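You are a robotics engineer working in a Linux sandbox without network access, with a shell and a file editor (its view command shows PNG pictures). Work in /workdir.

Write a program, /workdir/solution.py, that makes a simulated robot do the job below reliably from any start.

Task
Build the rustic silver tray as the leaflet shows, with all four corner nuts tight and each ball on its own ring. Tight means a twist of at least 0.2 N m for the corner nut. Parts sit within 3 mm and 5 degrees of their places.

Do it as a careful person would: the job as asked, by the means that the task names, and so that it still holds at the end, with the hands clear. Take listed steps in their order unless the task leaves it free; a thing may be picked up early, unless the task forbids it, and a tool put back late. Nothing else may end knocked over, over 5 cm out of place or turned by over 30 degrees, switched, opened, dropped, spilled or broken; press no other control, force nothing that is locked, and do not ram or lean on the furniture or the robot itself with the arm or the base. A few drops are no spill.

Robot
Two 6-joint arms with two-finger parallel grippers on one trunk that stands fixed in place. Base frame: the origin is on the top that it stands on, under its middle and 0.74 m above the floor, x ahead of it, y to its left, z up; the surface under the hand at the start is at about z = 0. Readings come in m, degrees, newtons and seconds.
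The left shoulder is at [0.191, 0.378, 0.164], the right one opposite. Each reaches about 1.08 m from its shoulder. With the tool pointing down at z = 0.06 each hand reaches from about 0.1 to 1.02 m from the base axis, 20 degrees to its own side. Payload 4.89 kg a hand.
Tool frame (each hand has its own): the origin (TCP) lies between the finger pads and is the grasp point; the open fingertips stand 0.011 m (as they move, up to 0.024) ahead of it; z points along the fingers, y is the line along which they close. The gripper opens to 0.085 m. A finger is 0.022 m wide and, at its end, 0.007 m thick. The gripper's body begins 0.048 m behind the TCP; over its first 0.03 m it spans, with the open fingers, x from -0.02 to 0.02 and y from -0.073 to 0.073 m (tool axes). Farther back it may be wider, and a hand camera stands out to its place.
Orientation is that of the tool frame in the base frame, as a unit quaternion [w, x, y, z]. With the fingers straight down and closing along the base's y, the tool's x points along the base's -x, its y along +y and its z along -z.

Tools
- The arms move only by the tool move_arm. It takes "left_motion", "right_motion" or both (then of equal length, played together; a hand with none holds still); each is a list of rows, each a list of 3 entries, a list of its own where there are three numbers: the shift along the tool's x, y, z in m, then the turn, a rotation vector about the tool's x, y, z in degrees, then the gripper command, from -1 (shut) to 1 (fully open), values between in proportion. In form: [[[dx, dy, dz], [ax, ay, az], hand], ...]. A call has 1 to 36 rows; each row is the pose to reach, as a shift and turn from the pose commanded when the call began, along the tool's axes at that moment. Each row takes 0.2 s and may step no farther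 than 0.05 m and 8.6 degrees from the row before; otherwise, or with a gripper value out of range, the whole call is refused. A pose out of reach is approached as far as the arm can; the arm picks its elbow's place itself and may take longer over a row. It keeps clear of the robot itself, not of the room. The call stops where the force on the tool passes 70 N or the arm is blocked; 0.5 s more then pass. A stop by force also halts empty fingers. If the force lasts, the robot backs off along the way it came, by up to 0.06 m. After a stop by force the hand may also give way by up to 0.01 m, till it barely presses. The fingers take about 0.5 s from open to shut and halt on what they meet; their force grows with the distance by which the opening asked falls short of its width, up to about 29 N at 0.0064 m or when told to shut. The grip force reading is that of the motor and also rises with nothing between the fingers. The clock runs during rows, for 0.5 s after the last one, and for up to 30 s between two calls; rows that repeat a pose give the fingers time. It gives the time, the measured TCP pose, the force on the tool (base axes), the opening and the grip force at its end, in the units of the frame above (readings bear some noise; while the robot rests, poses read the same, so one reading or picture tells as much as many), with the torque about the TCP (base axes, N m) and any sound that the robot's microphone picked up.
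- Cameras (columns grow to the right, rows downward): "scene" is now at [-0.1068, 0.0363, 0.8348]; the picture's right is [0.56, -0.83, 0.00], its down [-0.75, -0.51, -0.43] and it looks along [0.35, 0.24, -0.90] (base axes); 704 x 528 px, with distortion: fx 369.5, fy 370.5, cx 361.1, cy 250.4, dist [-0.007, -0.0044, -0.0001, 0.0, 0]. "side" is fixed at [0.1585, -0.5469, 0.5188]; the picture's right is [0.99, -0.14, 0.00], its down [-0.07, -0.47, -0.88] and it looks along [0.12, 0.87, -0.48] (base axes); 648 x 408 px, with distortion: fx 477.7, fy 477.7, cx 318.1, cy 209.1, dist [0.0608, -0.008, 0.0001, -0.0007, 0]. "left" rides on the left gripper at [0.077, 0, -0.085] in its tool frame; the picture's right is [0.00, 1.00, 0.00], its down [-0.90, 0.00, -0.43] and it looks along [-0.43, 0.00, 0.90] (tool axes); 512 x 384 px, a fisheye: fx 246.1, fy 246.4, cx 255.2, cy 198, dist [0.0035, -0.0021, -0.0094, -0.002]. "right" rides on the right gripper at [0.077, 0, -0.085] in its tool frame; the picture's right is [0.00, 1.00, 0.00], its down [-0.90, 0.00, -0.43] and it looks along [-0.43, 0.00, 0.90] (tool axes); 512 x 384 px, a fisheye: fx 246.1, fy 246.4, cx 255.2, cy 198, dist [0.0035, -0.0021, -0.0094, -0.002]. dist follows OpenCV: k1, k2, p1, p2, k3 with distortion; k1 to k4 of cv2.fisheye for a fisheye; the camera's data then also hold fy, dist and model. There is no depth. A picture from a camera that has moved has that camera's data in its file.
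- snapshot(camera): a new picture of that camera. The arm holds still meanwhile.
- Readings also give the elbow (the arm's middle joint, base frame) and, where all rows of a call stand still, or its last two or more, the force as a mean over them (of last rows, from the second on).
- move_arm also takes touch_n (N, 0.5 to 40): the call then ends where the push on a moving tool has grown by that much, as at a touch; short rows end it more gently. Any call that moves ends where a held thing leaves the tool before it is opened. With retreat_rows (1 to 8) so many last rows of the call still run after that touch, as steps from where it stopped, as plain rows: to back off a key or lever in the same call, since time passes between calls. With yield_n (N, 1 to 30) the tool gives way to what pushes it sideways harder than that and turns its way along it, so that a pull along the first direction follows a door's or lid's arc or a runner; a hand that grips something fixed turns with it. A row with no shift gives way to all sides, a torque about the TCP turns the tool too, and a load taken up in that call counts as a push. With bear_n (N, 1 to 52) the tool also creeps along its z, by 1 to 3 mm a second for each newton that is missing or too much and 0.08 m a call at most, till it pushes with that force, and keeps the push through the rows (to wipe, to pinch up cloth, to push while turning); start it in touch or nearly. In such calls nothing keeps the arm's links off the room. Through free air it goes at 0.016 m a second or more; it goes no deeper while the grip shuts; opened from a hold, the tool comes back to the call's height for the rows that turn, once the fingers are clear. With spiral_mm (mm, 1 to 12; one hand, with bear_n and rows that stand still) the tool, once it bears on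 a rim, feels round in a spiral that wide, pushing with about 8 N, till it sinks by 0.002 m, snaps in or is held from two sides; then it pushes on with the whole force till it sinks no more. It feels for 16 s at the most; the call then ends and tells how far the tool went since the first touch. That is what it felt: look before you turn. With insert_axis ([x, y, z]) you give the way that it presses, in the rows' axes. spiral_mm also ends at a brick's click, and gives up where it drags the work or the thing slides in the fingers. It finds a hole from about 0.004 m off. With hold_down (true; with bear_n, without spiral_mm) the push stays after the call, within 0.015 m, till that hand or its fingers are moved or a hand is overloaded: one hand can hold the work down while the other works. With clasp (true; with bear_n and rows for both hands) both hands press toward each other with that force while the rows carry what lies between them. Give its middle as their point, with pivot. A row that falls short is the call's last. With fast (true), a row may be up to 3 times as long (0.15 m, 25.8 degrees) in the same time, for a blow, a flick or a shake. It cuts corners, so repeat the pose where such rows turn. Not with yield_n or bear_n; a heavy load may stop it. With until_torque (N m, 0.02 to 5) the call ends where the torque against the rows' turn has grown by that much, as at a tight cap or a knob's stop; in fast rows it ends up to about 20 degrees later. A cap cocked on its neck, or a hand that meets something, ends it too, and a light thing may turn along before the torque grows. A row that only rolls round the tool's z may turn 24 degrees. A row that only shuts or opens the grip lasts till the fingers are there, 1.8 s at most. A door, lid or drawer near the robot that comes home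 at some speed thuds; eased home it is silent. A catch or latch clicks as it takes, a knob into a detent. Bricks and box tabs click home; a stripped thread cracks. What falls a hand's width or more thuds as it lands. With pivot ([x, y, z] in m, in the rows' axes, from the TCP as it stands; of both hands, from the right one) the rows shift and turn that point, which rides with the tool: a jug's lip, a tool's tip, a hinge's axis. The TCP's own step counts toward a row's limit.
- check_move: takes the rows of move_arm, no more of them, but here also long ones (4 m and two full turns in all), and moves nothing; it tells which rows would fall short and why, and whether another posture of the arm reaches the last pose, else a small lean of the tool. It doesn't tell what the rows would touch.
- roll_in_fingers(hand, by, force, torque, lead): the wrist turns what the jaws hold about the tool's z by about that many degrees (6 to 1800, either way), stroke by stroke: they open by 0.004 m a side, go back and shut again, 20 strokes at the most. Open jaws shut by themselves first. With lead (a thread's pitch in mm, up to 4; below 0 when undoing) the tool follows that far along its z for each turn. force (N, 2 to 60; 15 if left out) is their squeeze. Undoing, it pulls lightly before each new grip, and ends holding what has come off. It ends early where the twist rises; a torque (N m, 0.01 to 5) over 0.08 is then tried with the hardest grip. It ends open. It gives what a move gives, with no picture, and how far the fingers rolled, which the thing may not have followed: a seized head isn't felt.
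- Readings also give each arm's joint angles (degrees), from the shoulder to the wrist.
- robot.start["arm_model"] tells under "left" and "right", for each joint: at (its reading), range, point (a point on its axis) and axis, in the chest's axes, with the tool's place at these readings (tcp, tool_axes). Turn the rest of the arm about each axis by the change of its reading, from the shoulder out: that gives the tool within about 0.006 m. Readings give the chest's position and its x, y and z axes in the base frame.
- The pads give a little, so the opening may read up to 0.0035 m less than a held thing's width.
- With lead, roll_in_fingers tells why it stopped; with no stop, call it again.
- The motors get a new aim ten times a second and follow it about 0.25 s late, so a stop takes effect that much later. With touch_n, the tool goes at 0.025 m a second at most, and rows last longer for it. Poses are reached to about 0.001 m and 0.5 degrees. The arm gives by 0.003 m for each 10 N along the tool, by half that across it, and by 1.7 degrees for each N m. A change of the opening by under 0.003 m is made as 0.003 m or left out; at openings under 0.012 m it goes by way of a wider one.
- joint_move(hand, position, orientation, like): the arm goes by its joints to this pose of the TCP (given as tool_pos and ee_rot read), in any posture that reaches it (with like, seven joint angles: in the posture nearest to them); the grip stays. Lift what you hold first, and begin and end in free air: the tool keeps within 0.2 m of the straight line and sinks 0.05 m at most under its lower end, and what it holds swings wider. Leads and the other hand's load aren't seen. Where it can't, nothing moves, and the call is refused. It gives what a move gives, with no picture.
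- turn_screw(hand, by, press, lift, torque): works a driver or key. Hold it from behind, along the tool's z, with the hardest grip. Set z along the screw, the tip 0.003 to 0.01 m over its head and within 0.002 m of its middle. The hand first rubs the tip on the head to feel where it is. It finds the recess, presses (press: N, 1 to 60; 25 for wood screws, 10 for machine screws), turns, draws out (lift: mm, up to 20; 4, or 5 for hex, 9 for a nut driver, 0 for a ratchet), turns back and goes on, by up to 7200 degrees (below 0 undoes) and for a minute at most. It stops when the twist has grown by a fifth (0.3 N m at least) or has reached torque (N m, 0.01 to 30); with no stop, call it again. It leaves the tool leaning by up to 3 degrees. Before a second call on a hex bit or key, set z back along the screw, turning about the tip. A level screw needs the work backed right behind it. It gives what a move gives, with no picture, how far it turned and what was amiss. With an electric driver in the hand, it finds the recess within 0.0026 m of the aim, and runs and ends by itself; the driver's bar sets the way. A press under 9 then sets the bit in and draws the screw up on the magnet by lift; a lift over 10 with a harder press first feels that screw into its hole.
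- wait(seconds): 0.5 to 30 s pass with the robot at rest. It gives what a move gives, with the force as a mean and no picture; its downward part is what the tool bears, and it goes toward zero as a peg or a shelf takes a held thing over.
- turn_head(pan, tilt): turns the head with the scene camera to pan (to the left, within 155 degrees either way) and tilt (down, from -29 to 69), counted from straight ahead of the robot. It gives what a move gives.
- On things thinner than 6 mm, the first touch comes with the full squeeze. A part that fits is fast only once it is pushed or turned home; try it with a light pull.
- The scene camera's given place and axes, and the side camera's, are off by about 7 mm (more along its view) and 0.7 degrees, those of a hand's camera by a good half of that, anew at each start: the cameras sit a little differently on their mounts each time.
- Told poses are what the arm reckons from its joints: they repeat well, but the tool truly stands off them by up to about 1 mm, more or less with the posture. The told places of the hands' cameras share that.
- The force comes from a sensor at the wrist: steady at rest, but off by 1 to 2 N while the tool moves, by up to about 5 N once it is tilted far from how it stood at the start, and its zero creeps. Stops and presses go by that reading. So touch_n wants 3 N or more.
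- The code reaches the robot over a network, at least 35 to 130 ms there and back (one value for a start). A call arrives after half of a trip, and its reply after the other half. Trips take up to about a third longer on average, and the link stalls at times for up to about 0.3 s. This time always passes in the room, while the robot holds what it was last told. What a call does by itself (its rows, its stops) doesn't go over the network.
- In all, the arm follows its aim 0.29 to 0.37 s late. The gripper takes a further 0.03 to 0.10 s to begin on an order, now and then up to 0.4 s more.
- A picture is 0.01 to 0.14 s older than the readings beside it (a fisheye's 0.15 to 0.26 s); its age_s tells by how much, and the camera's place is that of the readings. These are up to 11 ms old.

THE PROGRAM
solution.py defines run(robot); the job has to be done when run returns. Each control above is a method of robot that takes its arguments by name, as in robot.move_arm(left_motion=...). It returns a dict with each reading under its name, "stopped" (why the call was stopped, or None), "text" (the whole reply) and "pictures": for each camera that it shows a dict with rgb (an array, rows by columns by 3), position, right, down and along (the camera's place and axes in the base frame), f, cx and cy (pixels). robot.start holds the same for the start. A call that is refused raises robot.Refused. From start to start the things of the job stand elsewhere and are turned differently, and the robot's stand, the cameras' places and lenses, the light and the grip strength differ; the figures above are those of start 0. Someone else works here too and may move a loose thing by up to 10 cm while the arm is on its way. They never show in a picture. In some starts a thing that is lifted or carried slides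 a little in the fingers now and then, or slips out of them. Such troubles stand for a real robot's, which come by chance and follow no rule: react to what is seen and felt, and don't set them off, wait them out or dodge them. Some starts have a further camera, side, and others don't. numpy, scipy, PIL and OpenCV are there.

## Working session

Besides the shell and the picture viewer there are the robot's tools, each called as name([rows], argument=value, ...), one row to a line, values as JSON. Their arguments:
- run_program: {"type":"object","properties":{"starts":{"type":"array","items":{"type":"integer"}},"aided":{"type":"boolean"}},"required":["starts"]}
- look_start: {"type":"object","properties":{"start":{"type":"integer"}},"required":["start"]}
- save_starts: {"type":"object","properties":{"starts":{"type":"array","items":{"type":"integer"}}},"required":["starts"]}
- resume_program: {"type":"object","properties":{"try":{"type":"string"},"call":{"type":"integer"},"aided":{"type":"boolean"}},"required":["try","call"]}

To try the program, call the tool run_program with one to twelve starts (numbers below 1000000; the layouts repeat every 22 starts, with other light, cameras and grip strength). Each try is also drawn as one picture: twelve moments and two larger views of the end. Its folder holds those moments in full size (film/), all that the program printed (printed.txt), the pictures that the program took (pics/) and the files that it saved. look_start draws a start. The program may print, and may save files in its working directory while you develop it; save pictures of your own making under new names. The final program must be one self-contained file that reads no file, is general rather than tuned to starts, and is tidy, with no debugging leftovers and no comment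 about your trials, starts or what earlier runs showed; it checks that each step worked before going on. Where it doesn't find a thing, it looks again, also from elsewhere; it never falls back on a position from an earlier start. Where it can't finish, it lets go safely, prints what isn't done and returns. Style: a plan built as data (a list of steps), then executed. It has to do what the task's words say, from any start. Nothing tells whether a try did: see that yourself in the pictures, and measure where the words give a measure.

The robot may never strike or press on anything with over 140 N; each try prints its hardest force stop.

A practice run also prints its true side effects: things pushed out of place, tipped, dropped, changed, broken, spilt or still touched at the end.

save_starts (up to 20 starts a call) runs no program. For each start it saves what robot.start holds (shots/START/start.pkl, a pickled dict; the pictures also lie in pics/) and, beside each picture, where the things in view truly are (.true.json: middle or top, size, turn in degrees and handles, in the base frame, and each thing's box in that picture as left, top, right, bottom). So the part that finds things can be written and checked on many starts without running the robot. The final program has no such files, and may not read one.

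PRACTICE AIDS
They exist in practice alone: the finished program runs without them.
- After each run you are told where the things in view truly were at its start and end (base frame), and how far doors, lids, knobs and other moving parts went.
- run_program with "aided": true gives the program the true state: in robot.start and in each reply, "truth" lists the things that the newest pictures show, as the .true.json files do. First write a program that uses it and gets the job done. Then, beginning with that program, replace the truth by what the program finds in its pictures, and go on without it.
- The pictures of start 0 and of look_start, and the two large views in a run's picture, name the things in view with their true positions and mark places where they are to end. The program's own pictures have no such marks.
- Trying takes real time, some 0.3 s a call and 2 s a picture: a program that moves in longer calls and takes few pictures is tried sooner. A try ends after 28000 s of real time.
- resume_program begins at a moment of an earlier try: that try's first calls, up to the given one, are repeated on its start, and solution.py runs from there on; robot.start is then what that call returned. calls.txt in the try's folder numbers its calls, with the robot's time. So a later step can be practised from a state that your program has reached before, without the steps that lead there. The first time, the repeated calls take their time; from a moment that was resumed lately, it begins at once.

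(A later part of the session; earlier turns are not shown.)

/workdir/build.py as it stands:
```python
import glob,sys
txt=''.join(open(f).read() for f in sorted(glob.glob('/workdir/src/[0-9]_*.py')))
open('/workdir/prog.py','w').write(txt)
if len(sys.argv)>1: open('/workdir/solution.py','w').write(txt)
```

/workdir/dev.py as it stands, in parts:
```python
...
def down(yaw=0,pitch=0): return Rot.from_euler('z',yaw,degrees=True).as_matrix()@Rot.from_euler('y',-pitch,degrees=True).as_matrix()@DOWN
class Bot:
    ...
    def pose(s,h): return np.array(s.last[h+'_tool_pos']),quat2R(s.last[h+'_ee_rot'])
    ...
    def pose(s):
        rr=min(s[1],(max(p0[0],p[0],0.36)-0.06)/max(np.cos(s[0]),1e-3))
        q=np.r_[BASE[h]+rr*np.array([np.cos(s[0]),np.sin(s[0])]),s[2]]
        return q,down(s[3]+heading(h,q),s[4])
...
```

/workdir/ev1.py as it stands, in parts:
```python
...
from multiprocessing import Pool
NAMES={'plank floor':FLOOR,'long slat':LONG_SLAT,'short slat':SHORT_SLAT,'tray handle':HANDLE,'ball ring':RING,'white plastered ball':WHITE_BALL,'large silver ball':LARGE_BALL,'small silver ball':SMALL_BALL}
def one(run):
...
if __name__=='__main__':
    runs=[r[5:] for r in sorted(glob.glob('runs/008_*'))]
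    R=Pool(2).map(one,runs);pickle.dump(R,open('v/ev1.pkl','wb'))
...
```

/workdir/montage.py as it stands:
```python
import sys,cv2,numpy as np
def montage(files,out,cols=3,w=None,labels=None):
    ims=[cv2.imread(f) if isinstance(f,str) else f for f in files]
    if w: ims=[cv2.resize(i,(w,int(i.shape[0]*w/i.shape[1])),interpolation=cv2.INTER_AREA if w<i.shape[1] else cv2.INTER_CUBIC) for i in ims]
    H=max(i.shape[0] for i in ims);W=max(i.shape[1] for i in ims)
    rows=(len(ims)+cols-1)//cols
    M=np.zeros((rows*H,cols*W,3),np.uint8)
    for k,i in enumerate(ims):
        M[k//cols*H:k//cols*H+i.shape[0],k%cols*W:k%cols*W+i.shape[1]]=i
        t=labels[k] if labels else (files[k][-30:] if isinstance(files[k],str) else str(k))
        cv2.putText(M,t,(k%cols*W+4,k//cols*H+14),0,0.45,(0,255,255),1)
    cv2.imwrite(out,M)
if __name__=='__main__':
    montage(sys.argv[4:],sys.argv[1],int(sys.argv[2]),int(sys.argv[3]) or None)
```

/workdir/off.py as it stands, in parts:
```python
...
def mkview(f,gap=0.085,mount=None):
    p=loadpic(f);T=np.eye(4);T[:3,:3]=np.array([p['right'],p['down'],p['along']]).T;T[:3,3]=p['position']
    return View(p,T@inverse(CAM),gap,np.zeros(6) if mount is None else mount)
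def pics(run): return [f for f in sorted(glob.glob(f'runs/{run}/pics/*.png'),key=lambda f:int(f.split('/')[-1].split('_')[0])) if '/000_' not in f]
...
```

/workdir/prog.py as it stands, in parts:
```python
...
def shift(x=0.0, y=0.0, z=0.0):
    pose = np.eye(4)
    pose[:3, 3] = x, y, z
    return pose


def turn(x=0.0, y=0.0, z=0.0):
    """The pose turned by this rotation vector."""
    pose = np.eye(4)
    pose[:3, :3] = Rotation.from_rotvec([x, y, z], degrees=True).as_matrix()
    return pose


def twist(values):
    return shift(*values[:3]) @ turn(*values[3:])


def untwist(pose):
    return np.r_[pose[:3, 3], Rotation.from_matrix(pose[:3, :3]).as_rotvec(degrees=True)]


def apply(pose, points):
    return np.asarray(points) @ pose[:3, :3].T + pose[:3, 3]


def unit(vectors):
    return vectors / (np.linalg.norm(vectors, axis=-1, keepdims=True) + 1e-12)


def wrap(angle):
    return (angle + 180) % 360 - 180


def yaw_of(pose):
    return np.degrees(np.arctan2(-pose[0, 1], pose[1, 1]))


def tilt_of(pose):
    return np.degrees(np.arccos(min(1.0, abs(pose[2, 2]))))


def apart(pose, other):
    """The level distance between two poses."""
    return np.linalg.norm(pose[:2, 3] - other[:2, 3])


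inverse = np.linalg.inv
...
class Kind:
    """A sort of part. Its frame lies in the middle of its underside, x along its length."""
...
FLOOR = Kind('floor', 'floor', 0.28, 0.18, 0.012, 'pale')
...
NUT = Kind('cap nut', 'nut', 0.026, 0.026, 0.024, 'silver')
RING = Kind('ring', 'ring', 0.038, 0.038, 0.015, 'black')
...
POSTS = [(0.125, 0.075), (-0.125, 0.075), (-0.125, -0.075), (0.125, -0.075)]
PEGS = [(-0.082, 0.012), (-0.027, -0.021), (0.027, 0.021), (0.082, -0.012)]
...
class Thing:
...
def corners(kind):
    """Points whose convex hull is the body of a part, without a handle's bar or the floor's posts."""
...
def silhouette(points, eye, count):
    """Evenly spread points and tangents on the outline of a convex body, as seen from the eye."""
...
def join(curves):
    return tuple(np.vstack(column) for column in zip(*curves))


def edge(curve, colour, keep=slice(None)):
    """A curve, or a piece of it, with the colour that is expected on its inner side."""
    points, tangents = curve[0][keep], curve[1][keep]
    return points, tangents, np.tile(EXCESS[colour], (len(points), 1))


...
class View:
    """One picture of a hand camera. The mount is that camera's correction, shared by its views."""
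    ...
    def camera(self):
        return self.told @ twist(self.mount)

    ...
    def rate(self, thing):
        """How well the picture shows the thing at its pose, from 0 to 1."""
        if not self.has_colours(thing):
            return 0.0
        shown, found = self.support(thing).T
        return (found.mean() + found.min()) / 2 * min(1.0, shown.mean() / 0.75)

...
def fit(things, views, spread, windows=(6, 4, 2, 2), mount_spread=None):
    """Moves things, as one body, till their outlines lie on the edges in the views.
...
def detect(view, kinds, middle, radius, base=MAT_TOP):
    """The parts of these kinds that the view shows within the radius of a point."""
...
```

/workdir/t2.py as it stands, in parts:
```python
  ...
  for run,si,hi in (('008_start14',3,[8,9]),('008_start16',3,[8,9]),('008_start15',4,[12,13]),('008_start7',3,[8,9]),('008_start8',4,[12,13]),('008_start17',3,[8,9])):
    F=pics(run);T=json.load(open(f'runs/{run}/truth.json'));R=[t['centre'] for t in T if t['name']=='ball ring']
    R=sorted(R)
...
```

```bash
cd /workdir && cat > ev2.py <<'E'
from off import *
import prog
PEG=Kind('peg','ring',.026,.026,.004,'brown')
old=prog.outline
def ol(kind,eye):
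    if kind is PEG: return [edge(silhouette(corners(kind),eye,32),'brown')]
    if kind.name=='post':
        z=np.linspace(.02,.055,14)[:,None]*[0,0,1];a=unit(np.cross(eye,[0,0,1.]))*.004
        return [join(edge((z+s*a,np.tile([0,0,s*1.],(14,1))),'black') for s in(1,-1))]
    return old(kind,eye)
prog.outline=ol
POST=Kind('post','ring',.008,.008,.06,'black')
allp=[];allq=[];nuts=[];rings=[]
for run in sorted(glob.glob('runs/008_*')):
    run=run[5:];T=json.load(open(f'runs/{run}/truth.json'));ft=[t for t in T if t['name']=='plank floor'][0]
    for hand in('left','right'):
        m=np.zeros(6);V=[mkview(f,mount=m) for f in pics(run) if f.endswith(hand+'.png')]
        fv=[v for v in V if .145<v.tool[2,3]<.2];hv=[v for v in V if v.tool[2,3]<.145]
        if not fv: continue
        fl=Thing(FLOOR,shift(*ft['centre'][:2])@turn(z=ft['yaw']))
        sv=[v for v in V if v.tool[2,3]>.25 and apart(v.tool,fl.pose)<.2]
        fit([fl],fv+sv,[.01,.01,0,0,0,3],(10,6,4,2,2),[.003]*3+[.4]*3)
        d=[]
        for v in fv:
            t=Thing(FLOOR,fl.pose.copy());fit([t],[v],[.003,.003,0,0,0,1],(3,2,2));d.append(untwist(inverse(fl.pose)@t.pose)[[0,1,5]]*[1e3,1e3,1])
        print(run[9:],hand[0],m*[1e3,1e3,1e3,1,1,1],(fl.pose[:2,3]-ft['centre'][:2])*1e3,'dev',abs(np.array(d)).max(0),'%.2f'%min(v.rate(fl) for v in fv))
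        sg=1
        pp=[];qq=[]
        for p in PEGS:
            t=Thing(PEG,fl.pose@shift(*p,.012));fit([t],fv,[.002,.002,0,0,0,0],(3,2,2));pp.append((inverse(fl.pose)@t.pose)[:2,3]*1e3)
        for p in POSTS:
            t=Thing(POST,fl.pose@shift(*p,0));fit([t],fv,[.002,.002,0,0,0,0],(3,2,2));qq.append((inverse(fl.pose)@t.pose)[:2,3]*1e3)
        allp.append(pp);allq.append(qq)
        if hv:
            D=[detect(v,[NUT,RING],v.tool[:2,3],.13) for v in hv[1:]]
            for i,dd in enumerate(D):
                for t in dd:
                    if t.score<.4: continue
                    if t.kind is RING:
                        c=[np.array(x['centre']) for x in T if x['name']=='ball ring' and np.hypot(*(x['centre'][:2]-t.pose[:2,3]))<.012]
                        if c: rings.append(np.r_[(t.pose[:3,3]+[0,0,.0075]-c[0])*1e3,t.score])
                        else: print('   false ring',t.pose[:3,3],t.score)
                    elif i==0:
                        for u in D[1]:
                            if u.kind is NUT and apart(u.pose,t.pose)<.01: nuts.append(np.r_[(t.pose-u.pose)[:3,3]*1e3,t.pose[2,3]*1e3,u.pose[2,3]*1e3,t.score,u.score])
print(np.median(allp,0),np.std(allp,0));print(np.median(allq,0),np.std(allq,0))
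print('rings',len(rings),np.mean(rings,0),np.std(rings,0),np.min(rings,0),np.max(rings,0));print(np.array(nuts))
E
time python3 ev2.py
```

```text
10 l [ 0.62  0.63  2.14 -0.29  0.71  0.24] [-0.81  0.29] dev [0.61 0.36 0.15] 0.89
10 r [ 7.39  0.03 -3.61 -0.44 -0.9  -0.53] [-0.16  0.54] dev [0.57 1.29 0.19] 0.67
   false ring [ 0.26 -0.64  0.01] 0.4982671420623628
14 l [-2.95  3.56  6.34 -0.47  0.79  0.59] [ 0.41 -1.01] dev [2.34 0.32 0.23] 0.60
14 r [ 1.24 -0.43  2.66  0.04 -0.29 -0.16] [ 0.08 -0.45] dev [0.17 0.11 0.05] 0.92
15 l [-0.81  0.87 14.91 -0.03  0.29  0.17] [0.16 0.29] dev [0.36 0.16 0.1 ] 0.91
15 r [ 2.73  1.1   3.64  0.12 -0.56 -0.38] [ 0.33 -0.55] dev [0.19 0.24 0.04] 0.91
16 l [-1.32  3.79  5.15  0.08  0.53 -0.44] [0.95 0.52] dev [0.43 1.07 0.09] 0.76
   false ring [ 0.36 -0.09  0.01] 0.5508288452267934
16 r [-2.91 -0.91 -3.85 -0.05  0.08  0.14] [0.55 0.49] dev [0.33 0.61 0.05] 0.86
17 l [-5.85  0.22 -4.01 -0.2   0.72  0.01] [-0.52  0.77] dev [2.06 0.24 0.12] 0.71
17 r [-0.69  0.14 -3.55  0.06  0.22  0.15] [-0.24 -0.05] dev [0.28 0.23 0.2 ] 0.90
18 l [-2.37 -4.51 -1.17 -0.39  1.3   0.37] [-0.57  0.4 ] dev [0.31 0.98 0.17] 0.71
   false ring [ 0.21 -0.09  0.01] 0.4437730860776975
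18 r [ 4.47  5.6  -2.74 -0.17  0.14 -0.06] [ 0.22 -0.12] dev [0.02 0.04 0.03] 0.89
28 l [-0.86 -1.97 -4.14  0.36  0.63 -0.03] [-0.51  0.61] dev [0.28 0.14 0.2 ] 0.87
28 r [-2.24  1.77 -2.94 -0.14 -0.19 -0.04] [1.27 0.16] dev [0.16 0.28 0.01] 0.92
3 l [ 0.14  2.73 -7.36 -0.31  0.36  0.05] [-0.12 -0.5 ] dev [0.62 0.34 0.16] 0.89
3 r [ 2.61  0.89 -1.88  0.07 -0.18 -1.02] [ 0.6  -0.36] dev [0.22 0.53 0.17] 0.87
7 l [-2.43  1.17 -8.41  0.28  0.11  0.21] [-0.14  0.38] dev [0.74 0.22 0.23] 0.86
7 r [ 2.22  4.53  4.1   0.38 -0.2  -0.16] [-0.89  0.35] dev [0.88 0.68 0.38] 0.83
8 l [-0.93  3.48 -1.27 -0.32  0.14 -0.08] [0.6  0.32] dev [0.35 0.31 0.22] 0.89
8 r [ 7.37 -2.25  3.41 -0.47 -0.43 -1.29] [-0.26 -0.08] dev [0.3  0.66 0.11] 0.83
[[-82.24  12.08]
 [-27.07 -20.99]
 [ 27.03  21.11]
 [ 82.16 -11.97]] [[0.22 0.15]
 [0.28 0.13]
 [0.16 0.16]
 [0.13 0.11]]
[[ 125.09   75.3 ]
 [-125.2    75.18]
 [-125.49  -75.28]
 [ 125.4   -75.48]] [[0.7  0.56]
 [0.76 0.37]
 [0.49 0.42]
 [0.49 0.41]]
rings 54 [ 0.73 -0.28 -0.55  0.78] [1.18 0.89 1.39 0.05] [-2.24 -2.94 -2.74  0.61] [3.82 1.08 2.08 0.89]
[[-0.16  0.34 -0.56  7.6   8.17  0.6   0.61]
 [-0.06 -0.07 -0.21  7.64  7.85  0.54  0.52]
 [-0.62 -1.08 -0.86  7.28  8.14  0.62  0.66]
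 [-0.62 -0.97 -0.27  7.37  7.64  0.56  0.58]
 [ 0.13  0.86 -0.66  7.4   8.07  0.56  0.62]
 [-3.09 -0.17 -0.87  7.73  8.6   0.58  0.53]
 [-2.69  0.44  1.27  7.89  6.62  0.56  0.44]
 [-0.83  0.38 -0.31  7.64  7.95  0.61  0.62]
 [-0.8   0.26 -0.81  7.42  8.23  0.6   0.55]
 [-0.91 -1.84 -0.35  7.67  8.02  0.57  0.65]
 [-1.39 -2.   -0.51  7.33  7.84  0.55  0.55]
 [-0.15 -0.61  0.56  7.79  7.23  0.6   0.57]
 [-0.7   0.23 -0.44  7.33  7.77  0.68  0.63]
 [-1.13  0.11  0.5   8.22  7.72  0.61  0.61]
 [-1.57  0.73  1.24  7.97  6.73  0.58  0.6 ]
 [ 0.65  0.22 -0.78  6.85  7.63  0.57  0.55]]
real	0m24.473s
user	0m24.062s
sys	0m0.267s
```

```bash
cd /workdir && cat > src/3_arm.py <<'E'


# ---------------------------------------------------------------- the arms

SIDES = {'left': 1, 'right': -1}
DOWN = turn(y=180)
SHOULDER_HEIGHT, ARM_LENGTH, WRIST_ASIDE, WRIST_AHEAD, HAND_LENGTH = 0.164, 0.8165, 0.134, 0.1, 0.242
FULL_GAP = 0.085
STILL_ROWS = 3


class Trouble(Exception):
    """A step did not go as planned; the message says how."""


class Arm:
    """One arm with its gripper and camera. The readings are shared between the two arms."""

    def __init__(self, robot, hand, readings):
        self.robot, self.hand, self.readings = robot, hand, readings
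        self.side = SIDES[hand]
        self.base = np.array(robot.start['arm_model'][hand]['point'][0][:2])
        self.mount = np.zeros(6)
        self.opening = FULL_GAP
        self.held = None

    @property
    def tool(self):
        w, x, y, z = self.readings[self.hand + '_ee_rot']
        pose = shift(*self.readings[self.hand + '_tool_pos'])
        pose[:3, :3] = Rotation.from_quat([x, y, z, w]).as_matrix()
        return pose

    @property
    def gap(self):
        return self.readings[self.hand + '_finger_gap']

    @property
    def force(self):
        return np.array(self.readings[self.hand + '_wrist_force'])

    def heading(self, point):
        """The direction of the arm's plane when the wrist stands over this point."""
        x, y = point[:2] - self.base
        return np.degrees(np.arctan2(y, x) + self.side * np.arcsin(min(1.0, WRIST_ASIDE / np.hypot(x, y))))

    def posture(self, tool):
        """For a tool pose: the heading, how far out and up from the shoulder the forearm ends, and the wrist's roll."""
        wrist = tool[:3, 3] - HAND_LENGTH * tool[:3, 2]
        heading = self.heading(wrist)
        ahead, aside = turn(z=heading)[:3, :2].T
        link = unit(np.cross(tool[:3, 2], aside))
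        end = wrist - WRIST_AHEAD * link - [*self.base, SHOULDER_HEIGHT]
        roll = np.degrees(np.arctan2(link @ tool[:3, 1], -link @ tool[:3, 0]))
        return heading, end @ ahead, end[2], roll

    def leeway(self, tool):
        """How far within the arm's reach a pose lies; below zero it is out of reach."""
        _, out, up, roll = self.posture(tool)
        nearest = np.interp(up, [0.12, 0.17], [0.105, 0.07])
        return min(ARM_LENGTH - np.hypot(out, up), out - nearest, (171 - abs(roll)) / 1000)

    def raised(self, tool, height):
        """The pose moved straight up or down to the height, or as high as the arm reaches."""
        _, out, up, _ = self.posture(tool)
        room = np.sqrt(max((ARM_LENGTH - 0.002) ** 2 - out ** 2, 0.0)) - up
        return shift(z=min(height - tool[2, 3], room)) @ tool

    def play(self, path, openings=None, **options):
        """Moves through these poses, one row each. Returns why it stopped, or None."""
        start = self.tool
        openings = [self.opening] * len(path) if openings is None else openings
        for first in range(0, len(path), 36):
            steps = [untwist(inverse(start) @ pose) for pose in path[first:first + 36]]
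            rows = [[step[:3].tolist(), step[3:].tolist(), 2 * opening / FULL_GAP - 1]
                    for step, opening in zip(steps, openings[first:])]
            self.readings.update(self.robot.move_arm(**{self.hand + '_motion': rows}, **options))
            start, self.opening = path[first + len(rows) - 1], openings[first + len(rows) - 1]
            if self.readings['stopped']:
                break
        return self.readings['stopped']

    def follow(self, path):
        """Moves through free air and comes to rest."""
        stopped = self.play(path + [path[-1]] * STILL_ROWS)
        if stopped:
            raise Trouble(f'the {self.hand} arm stopped on its way: {stopped}')

    def go(self, goal):
        self.follow(line(self.tool, goal))

    def travel(self, goal, height=0.2):
        """Rises, swings round the arm's base without going farther ahead than the ends, and comes down."""
        ends = [self.raised(pose, max(height, pose[2, 3])) for pose in (self.tool, goal)]
        ahead = max(ends[0][0, 3], ends[1][0, 3], self.base[0] + 0.33) - self.base[0]

        def polar(pose):
            x, y = pose[:2, 3] - self.base
            lean = untwist(inverse(turn(z=yaw_of(pose)) @ DOWN) @ pose)[3:]
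            roll = self.posture(pose)[3]
            return np.r_[np.arctan2(y, x), np.hypot(x, y), max(height, pose[2, 3]),
                         roll + wrap(yaw_of(pose) - self.heading(pose[:3, 3]) - roll), lean]

        first, last = polar(ends[0]), polar(ends[1])

        def between(share):
            bearing, radius, z, roll, *lean = first + (last - first) * share
            wide = min(0.33, min(first[1], last[1]) + 0.2 * abs(last[0] - first[0]))
            radius += max(0.0, wide - radius) * min(1.0, 4 * share, 4 - 4 * share)
            radius = min(radius, ahead / max(np.cos(bearing), 1e-3))
            point = self.base + radius * np.array([np.cos(bearing), np.sin(bearing)])
            return self.raised(shift(*point, z) @ turn(z=roll + self.heading(point)) @ DOWN @ turn(*lean), z)

        swing = [between(share) for share in np.linspace(0, 1, 121)]
        self.follow(thin(line(self.tool, swing[0], 0.01) + swing + line(swing[-1], goal, 0.01), self.tool))

    def settle(self, goal, within=0.0004, degrees=0.2):
        """Reaches a pose closely. Tiny steps are not followed, so each try comes in from a little above."""
        for _ in range(4):
            error = untwist(inverse(self.tool) @ goal)
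            if np.linalg.norm(error[:3]) < within and np.linalg.norm(error[3:]) < degrees:
                break
            detour = goal @ twist([0.002, 0.002, -0.003, 1, 1, 1.5])
            self.follow(line(self.tool, detour) + [detour, goal])

    def lower(self, goal, touch=4.0):
        """Moves slowly to the pose, but stops at a touch. Returns whether it touched."""
        return bool(self.play(line(self.tool, goal, 0.004) + [goal], touch_n=touch))

    def set_opening(self, opening):
        self.play([self.tool] * 3, [opening] * 3)

    def park(self):
        """Turns the arm to the back, so that its shoulder leaves the bench to the other arm."""
        point = self.base + 0.48 * turn(z=150 * self.side)[:2, 0]
        goal = shift(*point, 0.3) @ turn(z=self.heading(point)) @ DOWN
        if apart(self.tool, goal) > 0.03:
            self.travel(goal, 0.3)

    def look(self):
        picture = self.robot.snapshot(camera=self.hand)['pictures'][self.hand]
        return View(picture, self.tool, self.gap, self.mount)


def line(start, goal, stride=0.04):
    """The poses of a straight move, in steps that one row may take."""
    change = untwist(inverse(start) @ goal)
    count = int(max(np.linalg.norm(change[:3]) / stride, np.linalg.norm(change[3:]) / 8)) + 1
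    return [start @ twist(change * k / count) for k in range(1, count + 1)]


def thin(path, start):
    """The fewest of a path's closely spaced poses that rows can follow."""
    kept = [start]
    for pose, following in zip(path, path[1:]):
        step = untwist(inverse(kept[-1]) @ following)
        if np.linalg.norm(step[:3]) > 0.045 or np.linalg.norm(step[3:]) > 8:
            kept += line(kept[-1], pose, 0.046)
    return kept[1:] + line(kept[-1], path[-1], 0.046)
E
python3 build.py; cat > solution.py <<'E'
import sys; sys.path.insert(0,'/workdir')
from prog import *
def run(robot):
    rd=dict(robot.start);L,R=Arm(robot,'left',rd),Arm(robot,'right',rd)
    def short(a,path):
        s=a.tool;rows=[[untwist(inverse(s)@p)[:3].tolist(),untwist(inverse(s)@p)[3:].tolist(),-0.2] for p in path]
        r=robot.check_move(**{a.hand+'_motion':rows});return r.get(a.hand+' hand would fall short'),r
    R.park();print('parked',rd['right_joint angles'])
    L.travel(shift(.38,.42,.2)@turn(z=25)@DOWN,.3)
    print(L.posture(L.tool),rd['left_joint angles'])
    for z in(.035,.06,.1,.15,.3):
      for lean in(0,15,30):
        for roll in (0,180-20):
          if roll and (lean or z>.11): continue
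          lo,hi=.10,.30;why=None
          def pose(r):
              p=np.array([.06+r,.42]);h=L.heading(p+[.242*np.sin(np.radians(lean)),0])
              return shift(*p,z)@turn(z=h)@turn(y=lean)@turn(z=roll)@DOWN
          for k in range(5):
              m=(lo+hi)/2;s,_=short(L,[pose(.32),pose(m)])
              if s: lo=m;why=s
              else: hi=m
          print(z,lean,roll,'rmin %.3f'%hi,np.round(L.posture(pose(hi)),3),'leeway %.3f'%L.leeway(pose(hi)),str(why)[-110:])
    fl=[t for t in robot.snapshot(camera='left')['truth'] if t['name']=='plank floor'][0]
    F=shift(*fl['centre'][:2])@turn(z=fl['yaw'])
    def calib(a):
        V=[];d=F[:2,3]-a.base;r=np.hypot(*d);c=a.base+d/r*np.clip(r,.3,.78);hd=np.degrees(np.arctan2(d[1],d[0]))
        for rel,z in((0,.17),(-100,.15),(100,.15)):
            a.travel(shift(*c,z)@turn(z=hd+rel)@DOWN,.15);V.append(a.look())
        t=Thing(FLOOR,F.copy());fit([t],V,[.01,.01,0,0,0,3],(10,6,4,2,2),[.003]*3+[.4]*3);print(a.mount,t.pose[:2,3],yaw_of(t.pose))
        for v in V:
            u=Thing(FLOOR,t.pose.copy());fit([u],[v],[.003,.003,0,0,0,1],(3,2,2));print((untwist(inverse(t.pose)@u.pose)[[0,1,5]]*[1e3,1e3,1]).round(2),v.rate(u))
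    calib(L);L.park();print('parked',rd['left_joint angles']);calib(R)
    P=min((apply(F,[*p,0]) for p in POSTS),key=lambda p:np.hypot(*(p[:2]-L.base)))
    for q in (P[:2],(.188,.458),(.209,.411)):
      h=R.heading(np.array(q));out=[]
      for roll in range(-160,161,20):
        g=shift(*q,.086)@turn(z=h+roll)@DOWN
        s,r=short(R,[shift(.3,.3,.15)@turn(z=h+roll/2)@DOWN,shift(.3,.3,.15)@turn(z=h+roll)@DOWN,shift(z=.04)@g,g]);out.append((roll,s and str(s)[-90:]))
      print(q,h,R.leeway(g),[o for o in out if o[1]])
E
```

```text
(no output)
```

run_program(starts=[16], aided=true)

```text
start 16: the program ran to its end; ended at 70 s after 164 calls; force stops 0; side effects: none; picture: runs/009_start16/film.png
truly, at the start (base frame, m): plank floor middle [0.299, 0.356, 0.035], turned 10.0 degrees; long slat middle [0.318, 0.53, 0.014], turned 0.0 degrees; long slat middle [0.318, 0.576, 0.014], turned 0.0 degrees; long slat middle [0.318, 0.622, 0.014], turned 0.0 degrees; long slat middle [0.318, 0.668, 0.014], turned 0.0 degrees; short slat middle [0.303, 0.714, 0.014], turned 0.0 degrees; short slat middle [0.298, 0.787, 0.014], turned -166.0 degrees; tray handle middle [0.303, 0.132, 0.03], turned 0.0 degrees; tray handle middle [0.303, 0.082, 0.03], turned 0.0 degrees; ball ring middle [0.226, -0.029, 0.016], turned -90.0 degrees; white plastered ball middle [0.208, -0.093, 0.033], turned -90.0 degrees; ball ring middle [0.299, -0.029, 0.016], turned -90.0 degrees; large silver ball middle [0.281, -0.093, 0.039], turned -90.0 degrees; ball ring middle [0.372, -0.029, 0.016], turned -90.0 degrees; small silver ball middle [0.365, -0.125, 0.028], turned -115.0 degrees; ball ring middle [0.445, -0.029, 0.016], turned -90.0 degrees
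truly, at the end (base frame, m): plank floor middle [0.299, 0.356, 0.035], turned 10.0 degrees; long slat middle [0.318, 0.53, 0.014], turned 0.0 degrees; long slat middle [0.318, 0.576, 0.014], turned 0.0 degrees; long slat middle [0.318, 0.622, 0.014], turned 0.0 degrees; long slat middle [0.318, 0.668, 0.014], turned 0.0 degrees; short slat middle [0.303, 0.714, 0.014], turned 0.0 degrees; short slat middle [0.298, 0.787, 0.014], turned -166.0 degrees; tray handle middle [0.303, 0.132, 0.03], turned 0.0 degrees; tray handle middle [0.303, 0.082, 0.03], turned 0.0 degrees; ball ring middle [0.226, -0.029, 0.016], turned -90.0 degrees; white plastered ball middle [0.208, -0.093, 0.033], turned -90.0 degrees; ball ring middle [0.299, -0.029, 0.016], turned -90.0 degrees; large silver ball middle [0.281, -0.093, 0.039], turned -90.0 degrees; ball ring middle [0.372, -0.029, 0.016], turned -90.0 degrees; small silver ball middle [0.365, -0.125, 0.028], turned -115.0 degrees; ball ring middle [0.445, -0.029, 0.016], turned -90.0 degrees
e last pose from here)'), (40, ' arm; short by 0.107 m and 57.0 degrees; no clear posture reaches the last pose from here)'), (60, ' arm; short by 0.108 m and 67.0 degrees; no clear posture reaches the last pose from here)'), (80, ' arm; short by 0.107 m and 76.0 degrees; no clear posture reaches the last pose from here)'), (100, ' from here; it does with the tool turned by [24.0, 18.0, 0.0] degrees about the base axes)'), (120, ' arm; short by 0.107 m and 96.0 degrees; no clear posture reaches the last pose from here)'), (140, ' from here; it does with the tool turned by [25.0, 16.0, 0.0] degrees about the base axes)'), (160, 'arm; short by 0.107 m and 116.0 degrees; no clear posture reaches the last pose from here)')]
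(0.209, 0.411) 70.70213900416735 0.010999999999999972 [(-160, ' arm; short by 0.108 m and 43.0 degrees; no clear posture reaches the last pose from here)'), (-140, 'e from here; it does with the tool turned by [14.0, 5.0, 0.0] degrees about the base axes)'), (-120, ' from here; it does with the tool turned by [23.0, 20.0, 0.0] degrees about the base axes)'), (-100, ' arm; short by 0.108 m and 15.0 degrees; no clear posture reaches the last pose from here)'), (-80, ' from here; it does with the tool turned by [24.0, 17.0, 0.0] degrees about the base axes)'), (-60, 'r arm; short by 0.108 m and 6.0 degrees; no clear posture reaches the last pose from here)'), (-40, ' arm; short by 0.108 m and 15.0 degrees; no clear posture reaches the last pose from here)'), (-20, ' arm; short by 0.108 m and 25.0 degrees; no clear posture reaches the last pose from here)'), (0, ' from here; it does with the tool turned by [27.0, 13.0, 0.0] degrees about the base axes)'), (20, ' arm; short by 0.108 m and 45.0 degrees; no clear posture reaches the last pose from here)'), (40, 'e from here; it does with the tool turned by [14.0, 5.0, 0.0] degrees about the base axes)'), (60, ' from here; it does with the tool turned by [23.0, 20.0, 0.0] degrees about the base axes)'), (80, 'e from here; it does with the tool turned by [14.0, 4.0, 0.0] degrees about the base axes)'), (100, ' from here; it does with the tool turned by [15.0, -2.0, 0.0] degrees about the base axes)'), (120, 'e from here; it does with the tool turned by [15.0, 3.0, 0.0] degrees about the base axes)'), (140, 'e from here; it does with the tool turned by [13.0, 8.0, 0.0] degrees about the base axes)'), (160, 'e from here; it does with the tool turned by [15.0, 1.0, 0.0] degrees about the base axes)')]
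```

```bash
cd /workdir && cut -c1-260 runs/009_start16/printed.txt; tail -5 runs/009_start16/calls.txt | cut -c1-200
```

```text
parked [-166.3, -3.9, 0.0, 100.6, 96.8, 90.0, -0.3]
(np.float64(24.900100941116474), np.float64(0.19003728818551277), np.float64(0.27794255095199216), np.float64(-0.0580185732090601)) [-24.8, -26.3, 0.0, 131.5, 105.3, 89.9, 0.1]
0.035 0 0 rmin 0.244 [33.349  0.104  0.113  0.   ] leeway -0.001 eaches the last pose from here; it does with the tool turned by [-15.0, 3.0, 0.0] degrees about the base axes)
0.035 0 160 rmin 0.244 [ 3.3349e+01  1.0400e-01  1.1300e-01 -1.6000e+02] leeway -0.001 reaches the last pose from here; it does with the tool turned by [15.0, 4.0, 0.0] degrees about the base axes)
0.035 15 0 rmin 0.200 [38.755  0.121  0.13   7.805] leeway 0.024 eaches the last pose from here; it does with the tool turned by [-14.0, 4.0, 3.0] degrees about the base axes)
0.035 30 0 rmin 0.156 [42.498  0.146  0.13  11.829] leeway 0.047 eaches the last pose from here; it does with the tool turned by [-13.0, 5.0, 5.0] degrees about the base axes)
0.06 0 0 rmin 0.231 [35.413  0.088  0.138  0.   ] leeway -0.004 eaches the last pose from here; it does with the tool turned by [-9.0, 12.0, 0.0] degrees about the base axes)
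0.06 0 160 rmin 0.219 [ 3.7776e+01  7.3000e-02  1.3800e-01 -1.6000e+02] leeway -0.019 reaches the last pose from here; it does with the tool turned by [14.0, 5.0, 0.0] degrees about the base axes)
0.06 15 0 rmin 0.194 [40.058  0.114  0.155  8.261] leeway 0.033 eaches the last pose from here; it does with the tool turned by [-8.0, 13.0, 0.0] degrees about the base axes)
0.06 30 0 rmin 0.156 [42.498  0.146  0.155 11.829] leeway 0.065 eaches the last pose from here; it does with the tool turned by [-13.0, 5.0, 5.0] degrees about the base axes)
0.1 0 0 rmin 0.219 [37.776  0.073  0.178 -0.   ] leeway 0.003 eaches the last pose from here; it does with the tool turned by [-9.0, 12.0, 0.0] degrees about the base axes)
0.1 0 160 rmin 0.200 [ 4.2067e+01  4.8000e-02  1.7800e-01 -1.6000e+02] leeway -0.022 reaches the last pose from here; it does with the tool turned by [14.0, 6.0, 0.0] degrees about the base axes)
0.1 15 0 rmin 0.188 [41.456  0.106  0.195  8.76 ] leeway 0.036 eaches the last pose from here; it does with the tool turned by [-14.0, 3.0, 3.0] degrees about the base axes)
0.1 30 0 rmin 0.138 [47.147  0.122  0.194 13.879] leeway 0.052 eaches the last pose from here; it does with the tool turned by [-8.0, 13.0, 0.0] degrees about the base axes)
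0.15 0 0 rmin 0.200 [42.067  0.048  0.228  0.   ] leeway -0.022 eaches the last pose from here; it does with the tool turned by [-15.0, 0.0, 0.0] degrees about the base axes)
0.15 15 0 rmin 0.163 [48.263  0.073  0.245 11.347] leeway 0.003 eaches the last pose from here; it does with the tool turned by [2.0, 15.0, -3.0] degrees about the base axes)
0.15 30 0 rmin 0.156 [42.498  0.146  0.245 11.829] leeway 0.076 eaches the last pose from here; it does with the tool turned by [-7.0, 13.0, 0.0] degrees about the base axes)
0.3 0 0 rmin 0.194 [ 4.3758e+01  4.0000e-02  3.7800e-01 -0.0000e+00] leeway -0.030 ches the last pose from here; it does with the tool turned by [-10.0, -11.0, 0.0] degrees about the base axes)
0.3 15 0 rmin 0.125 [6.4939e+01 1.5000e-02 3.9400e-01 1.8752e+01] leeway -0.055 ches the last pose from here; it does with the tool turned by [-10.0, -11.0, 4.0] degrees about the base axes)
0.3 30 0 rmin 0.106 [57.603  0.081  0.393 18.809] leeway 0.011 None
[ 0.00074563  0.00423285  0.00530996  0.19074578  0.02650856 -0.00145277] [0.29978151 0.35702762] 9.894449895484042
[-0.01 -0.   -0.02] 0.9368514609755223
[0.11 0.08 0.01] 0.9386265205448985
[-0.09 -0.08  0.01] 0.9367347870832308
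parked [-14.8, -32.3, 0.0, 122.5, 90.3, 88.7, 175.3]
[-0.00141064 -0.00250119 -0.00374968 -0.17781644 -0.06002446  0.04498028] [0.29849561 0.35634923] 10.099445338539393
[ 0.09 -0.1   0.04] 0.8754527044454998
[-0.08  0.07 -0.09] 0.8700193063096191
[0.01 0.05 0.03] 0.8967931565403051
[0.16287542 0.40815456] 73.6787879990987 0.011 [(-160, ' arm; short by 0.107 m and 40.0 degrees; no clear posture reaches the last pose from here)'), (-140, ' arm; short by 0.108 m and 31.0 degrees; no clear posture reaches the last pose from here)'), (-120, '
(0.188, 0.458) 73.01929374651434 0.011 [(-160, ' arm; short by 0.107 m and 41.0 degrees; no clear posture reaches the last pose from here)'), (-140, ' arm; short by 0.108 m and 31.0 degrees; no clear posture reaches the last pose from here)'), (-120, ' arm; sh
(0.209, 0.411) 70.70213900416735 0.010999999999999972 [(-160, ' arm; short by 0.108 m and 43.0 degrees; no clear posture reaches the last pose from here)'), (-140, 'e from here; it does with the tool turned by [14.0, 5.0, 0.0] degrees about the base axes)'), (
160 69.6 s check_move
161 69.8 s check_move
162 69.9 s check_move
163 70.0 s check_move
164 70.2 s check_move
```

View /workdir/runs/009_start16/film.png

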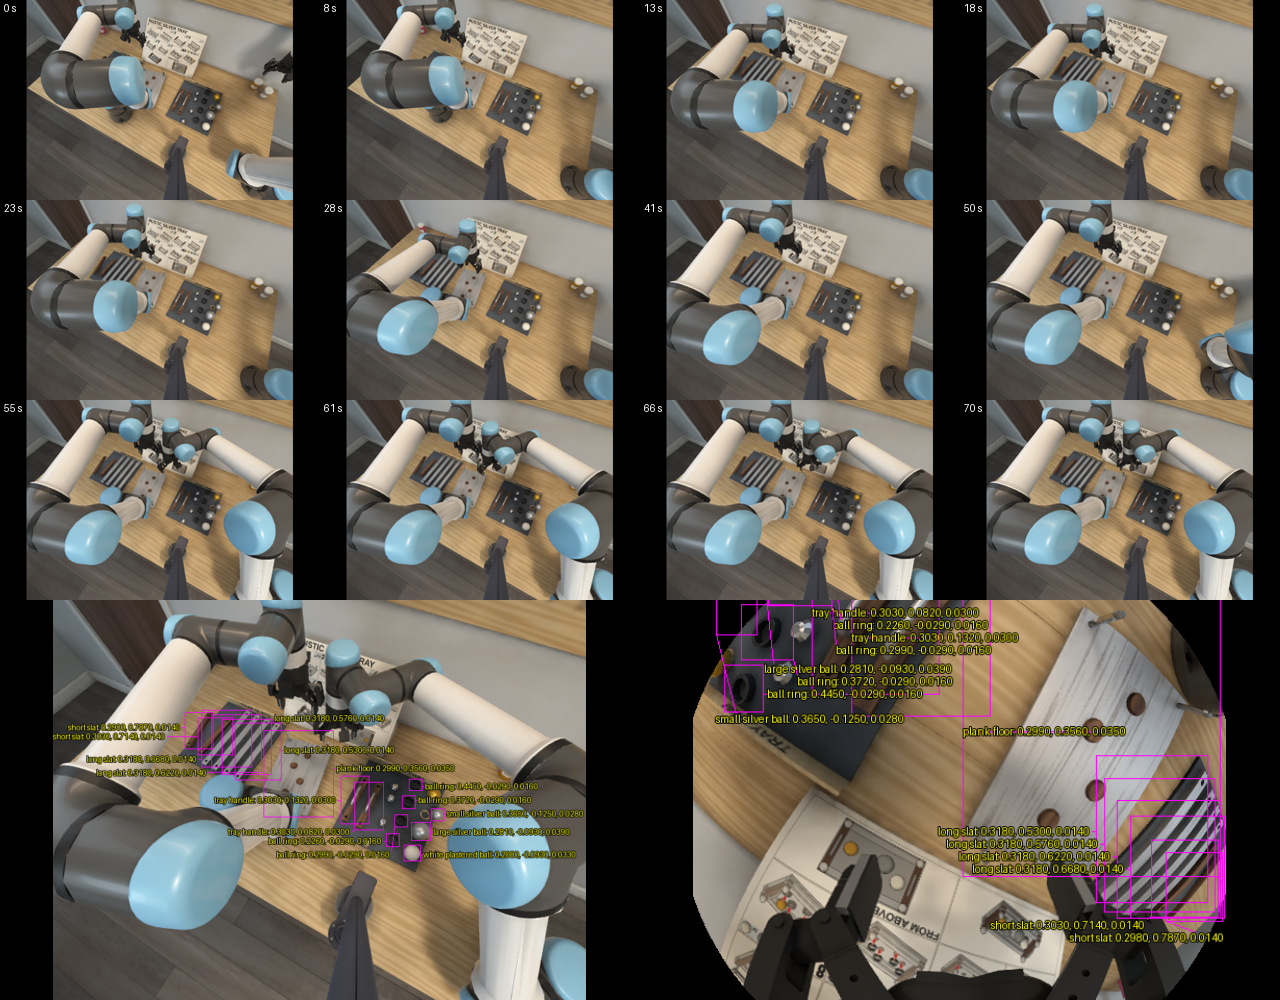

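```bash
cd /workdir && python3 - <<'E'
f='src/3_arm.py';s=open(f).read()
s=s.replace("np.arctan2(link @ tool[:3, 1], -link @ tool[:3, 0])","np.arctan2(-link @ tool[:3, 1], -link @ tool[:3, 0])")
s=s.replace('''        nearest = np.interp(up, [0.12, 0.17], [0.105, 0.07])
        return min(ARM_LENGTH - np.hypot(out, up), out - nearest, (171 - abs(roll)) / 1000)''','''        flange = np.linalg.norm(apply(tool, [0, 0, -0.172])[:2] - self.base)
        nearest = np.interp(tool[2, 3], [0.035, 0.085], [0.247, 0.226]) + 0.0005 * tilt_of(tool)
        return min(ARM_LENGTH - np.hypot(out, up), flange - nearest, (171 - abs(roll)) / 1000)''')
s=s.replace('''        if stopped:
            raise Trouble(f'the {self.hand} arm stopped on its way: {stopped}')
''','''        miss = untwist(inverse(self.tool) @ path[-1])
        if stopped or np.linalg.norm(miss[:3]) > 0.02 or np.linalg.norm(miss[3:]) > 4:
            raise Trouble(f'the {self.hand} arm did not get to {path[-1][:3, 3].round(3)}: {stopped or "it fell short"}')
''')
open(f,'w').write(s)
s=open('solution.py').read()
a=s.index("    for z in(.035");b=s.index("    fl=[t")
s=s[:a]+s[b:]
s=s.replace("[o for o in out if o[1]])","[o[0] for o in out if not o[1]],[o[1] for o in out if o[1]][:1])").replace("str(s)[-90:]","str(s)[:200]").replace("(.209,.411))","(.209,.411),(.174,.459),(.234,.453))")
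open('solution.py','w').write(s)
E
python3 build.py
```

```text
(no output)
```

run_program(starts=[16], aided=true)

```text
start 16: the program ran to its end; ended at 75 s after 103 calls; force stops 0; side effects: none; picture: runs/010_start16/film.png
truly, at the start (base frame, m): plank floor middle [0.299, 0.356, 0.035], turned 10.0 degrees; long slat middle [0.318, 0.53, 0.014], turned 0.0 degrees; long slat middle [0.318, 0.576, 0.014], turned 0.0 degrees; long slat middle [0.318, 0.622, 0.014], turned 0.0 degrees; long slat middle [0.318, 0.668, 0.014], turned 0.0 degrees; short slat middle [0.303, 0.714, 0.014], turned 0.0 degrees; short slat middle [0.298, 0.787, 0.014], turned -166.0 degrees; tray handle middle [0.303, 0.132, 0.03], turned 0.0 degrees; tray handle middle [0.303, 0.082, 0.03], turned 0.0 degrees; ball ring middle [0.226, -0.029, 0.016], turned -90.0 degrees; white plastered ball middle [0.208, -0.093, 0.033], turned -90.0 degrees; ball ring middle [0.299, -0.029, 0.016], turned -90.0 degrees; large silver ball middle [0.281, -0.093, 0.039], turned -90.0 degrees; ball ring middle [0.372, -0.029, 0.016], turned -90.0 degrees; small silver ball middle [0.365, -0.125, 0.028], turned -115.0 degrees; ball ring middle [0.445, -0.029, 0.016], turned -90.0 degrees
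truly, at the end (base frame, m): plank floor middle [0.299, 0.356, 0.035], turned 10.0 degrees; long slat middle [0.318, 0.53, 0.014], turned 0.0 degrees; long slat middle [0.318, 0.576, 0.014], turned 0.0 degrees; long slat middle [0.318, 0.622, 0.014], turned 0.0 degrees; long slat middle [0.318, 0.668, 0.014], turned 0.0 degrees; short slat middle [0.303, 0.714, 0.014], turned 0.0 degrees; short slat middle [0.298, 0.787, 0.014], turned -166.0 degrees; tray handle middle [0.303, 0.132, 0.03], turned 0.0 degrees; tray handle middle [0.303, 0.082, 0.03], turned 0.0 degrees; ball ring middle [0.226, -0.029, 0.016], turned -90.0 degrees; white plastered ball middle [0.208, -0.093, 0.033], turned -90.0 degrees; ball ring middle [0.299, -0.029, 0.016], turned -90.0 degrees; large silver ball middle [0.281, -0.093, 0.039], turned -90.0 degrees; ball ring middle [0.372, -0.029, 0.016], turned -90.0 degrees; small silver ball middle [0.365, -0.125, 0.028], turned -115.0 degrees; ball ring middle [0.445, -0.029, 0.016], turned -90.0 degrees
parked [-166.3, -3.9, 0.0, 100.6, 96.7, 90.0, 0.0]
(np.float64(24.88151755194955), np.float64(0.18954659580212027), np.float64(0.2775495369460883), np.float64(0.1888092754233308)) [-24.8, -26.4, 0.0, 131.6, 105.5, 89.9, 0.2]
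[0.00056675 0.00396216 0.00550465 0.16905094 0.03328637 0.00063603] [0.29979204 0.3568544 ] 9.89828314306921
[-0.05  0.05 -0.02] 0.9353561469820298
[-0.03 -0.05  0.02] 0.9257490801377204
[ 0.12 -0.05  0.02] 0.9045621265247783
parked [-166.1, -3.7, 0.0, 100.8, 97.1, 90.1, 0.0]
[-0.00232331 -0.00123977 -0.00400336 -0.01839292 -0.01367704  0.05115319] [0.29954161 0.35631591] 10.109402936112838
[ 0.04 -0.12 -0.03] 0.8768359778019926
[ 0.03  0.03 -0.  ] 0.9135541563748052
[-0.07  0.    0.02] 0.9190581318292104
[0.16287542 0.40815456] 73.6787879990987 0.011 [] ['row 2, 3, 4 (row 2: joint 6 at its end (1 is at the shoulder); short by 0.001 m and 37.0 degrees; no clear posture reaches the last pose from here)']
(0.188, 0.458) 73.01929374651434 0.011 [] ['row 2, 3, 4 (row 2: joint 6 at its end (1 is at the shoulder); short by 0.002 m and 36.0 degrees; no clear posture reaches the last pose from here)']
(0.209, 0.411) 70.70213900416735 0.010999999999999972 [-40, 60, 80, 100, 120, 140] ['row 1, 2, 3, 4 (row 1: joint 6 at its end (1 is at the shoulder); short by 0.019 m and 113.0 degrees; no clear posture reaches the last pose from here; it does with the tool turned by [10.0, 11.0, 0.0']
(0.174, 0.459) 73.91509020945414 0.010999999999999972 [] ['row 2, 3, 4 (row 2: joint 6 at its end (1 is at the shoulder); short by 0.001 m and 37.0 degrees; no clear posture reaches the last pose from here)']
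(0.234, 0.453) 70.07013105496588 0.010999999999999972 [] ['row 1, 2, 3, 4 (row 1: joint 6 at its end (1 is at the shoulder); short by 0.019 m and 112.0 degrees; no clear posture reaches the last pose from here; it does with the tool turned by [15.0, 0.0, 0.0]']
```

```bash
cd /workdir && cat > solution.py <<'E'
import sys,re; sys.path.insert(0,'/workdir')
from prog import *
def run(robot):
    rd=dict(robot.start);L,R=Arm(robot,'left',rd),Arm(robot,'right',rd)
    def short(a,path):
        s=a.tool;rows=[[untwist(inverse(s)@p)[:3].tolist(),untwist(inverse(s)@p)[3:].tolist(),-0.25] for p in path]
        r=robot.check_move(**{a.hand+'_motion':rows});return r.get(a.hand+' hand would fall short'),r
    L.park();R.set_opening(.03)
    R.travel(shift(.3,.35,.15)@turn(z=65)@DOWN)
    for q in ((.163,.408),(.188,.458),(.209,.411),(.174,.459),(.234,.453),(.219,.456)):
      h=R.heading(np.array(q));print(q,round(h),R.leeway(shift(*q,.095)@turn(z=h)@DOWN).round(3))
      for roll in range(-160,161,40):
        g=shift(*q,.086)@turn(z=h+roll)@DOWN
        s,r=short(R,[shift(.3,.35,.15)@turn(z=h+roll)@DOWN,shift(z=.03)@g,g]);print('   ',roll,str(s)[:150].split('; no clear')[0].split('; it does')[0])
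E
```

```text
(no output)
```

run_program(starts=[16], aided=true)

```text
start 16: the program ran to its end; ended at 21 s after 57 calls; force stops 0; side effects: none; picture: runs/011_start16/film.png
truly, at the start (base frame, m): plank floor middle [0.299, 0.356, 0.035], turned 10.0 degrees; long slat middle [0.318, 0.53, 0.014], turned 0.0 degrees; long slat middle [0.318, 0.576, 0.014], turned 0.0 degrees; long slat middle [0.318, 0.622, 0.014], turned 0.0 degrees; long slat middle [0.318, 0.668, 0.014], turned 0.0 degrees; short slat middle [0.303, 0.714, 0.014], turned 0.0 degrees; short slat middle [0.298, 0.787, 0.014], turned -166.0 degrees; tray handle middle [0.303, 0.132, 0.03], turned 0.0 degrees; tray handle middle [0.303, 0.082, 0.03], turned 0.0 degrees; ball ring middle [0.226, -0.029, 0.016], turned -90.0 degrees; white plastered ball middle [0.208, -0.093, 0.033], turned -90.0 degrees; ball ring middle [0.299, -0.029, 0.016], turned -90.0 degrees; large silver ball middle [0.281, -0.093, 0.039], turned -90.0 degrees; ball ring middle [0.372, -0.029, 0.016], turned -90.0 degrees; small silver ball middle [0.365, -0.125, 0.028], turned -115.0 degrees; ball ring middle [0.445, -0.029, 0.016], turned -90.0 degrees
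truly, at the end (base frame, m): plank floor middle [0.299, 0.356, 0.035], turned 10.0 degrees; long slat middle [0.318, 0.53, 0.014], turned 0.0 degrees; long slat middle [0.318, 0.576, 0.014], turned 0.0 degrees; long slat middle [0.318, 0.622, 0.014], turned 0.0 degrees; long slat middle [0.318, 0.668, 0.014], turned 0.0 degrees; short slat middle [0.303, 0.714, 0.014], turned 0.0 degrees; short slat middle [0.298, 0.787, 0.014], turned -166.0 degrees; tray handle middle [0.303, 0.132, 0.03], turned 0.0 degrees; tray handle middle [0.303, 0.082, 0.03], turned 0.0 degrees; ball ring middle [0.226, -0.029, 0.016], turned -90.0 degrees; white plastered ball middle [0.208, -0.093, 0.033], turned -90.0 degrees; ball ring middle [0.299, -0.029, 0.016], turned -90.0 degrees; large silver ball middle [0.281, -0.093, 0.039], turned -90.0 degrees; ball ring middle [0.372, -0.029, 0.016], turned -90.0 degrees; small silver ball middle [0.365, -0.125, 0.028], turned -115.0 degrees; ball ring middle [0.445, -0.029, 0.016], turned -90.0 degrees
053 m and 0.0 degrees
    -120 row 2, 3 (row 2: the arm would meet the other arm; short by 0.058 m and 0.0 degrees
    -80 row 2, 3 (row 2: the arm would meet the other arm; short by 0.072 m and 0.0 degrees
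    -40 row 2, 3 (row 2: the arm would meet the other arm; short by 0.045 m and 0.0 degrees
    0 row 2, 3 (row 2: the arm would meet the other arm; short by 0.053 m and 0.0 degrees
    40 row 2, 3 (row 2: the arm would meet the other arm; short by 0.047 m and 0.0 degrees
    80 row 2, 3 (row 2: the arm would meet the other arm; short by 0.043 m and 0.0 degrees
    120 row 2, 3 (row 2: the arm would meet the other arm; short by 0.043 m and 0.0 degrees
    160 row 2, 3 (row 2: the arm would meet the other arm; short by 0.043 m and 0.0 degrees
(0.234, 0.453) 70 0.018
    -160 row 2, 3 (row 2: the arm would meet the robot's body; short by 0.008 m and 0.0 degrees
    -120 row 2, 3 (row 2: the arm would meet the other arm; short by 0.012 m and 0.0 degrees
    -80 row 2, 3 (row 2: the arm would meet the robot's body; short by 0.008 m and 0.0 degrees
    -40 row 2, 3 (row 2: the arm would meet the robot's body; short by 0.008 m and 0.0 degrees
    0 row 2, 3 (row 2: the arm would meet the robot's body; short by 0.008 m and 0.0 degrees
    40 row 2, 3 (row 2: the arm would meet the robot's body; short by 0.008 m and 0.0 degrees
    80 row 2, 3 (row 2: the arm would meet the robot's body; short by 0.008 m and 0.0 degrees
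    120 row 2, 3 (row 2: the arm would meet the robot's body; short by 0.008 m and 0.0 degrees
    160 row 2, 3 (row 2: the arm would meet the robot's body; short by 0.008 m and 0.0 degrees
(0.219, 0.456) 71 0.017
    -160 row 2, 3 (row 2: the arm would meet the robot's body; short by 0.019 m and 0.0 degrees
    -120 row 2, 3 (row 2: the arm would meet the other arm; short by 0.026 m and 0.0 degrees
    -80 row 2, 3 (row 2: the arm would meet the other arm; short by 0.024 m and 0.0 degrees
    -40 row 2, 3 (row 2: the arm would meet the robot's body; short by 0.019 m and 0.0 degrees
    0 row 2, 3 (row 2: the arm would meet the robot's body; short by 0.019 m and 0.0 degrees
    40 row 2, 3 (row 2: the arm would meet the robot's body; short by 0.019 m and 0.0 degrees
    80 row 2, 3 (row 2: the arm would meet the robot's body; short by 0.019 m and 0.0 degrees
    120 row 2, 3 (row 2: the arm would meet the robot's body; short by 0.019 m and 0.0 degrees
    160 row 2, 3 (row 2: the arm would meet the robot's body; short by 0.019 m and 0.0 degrees
```

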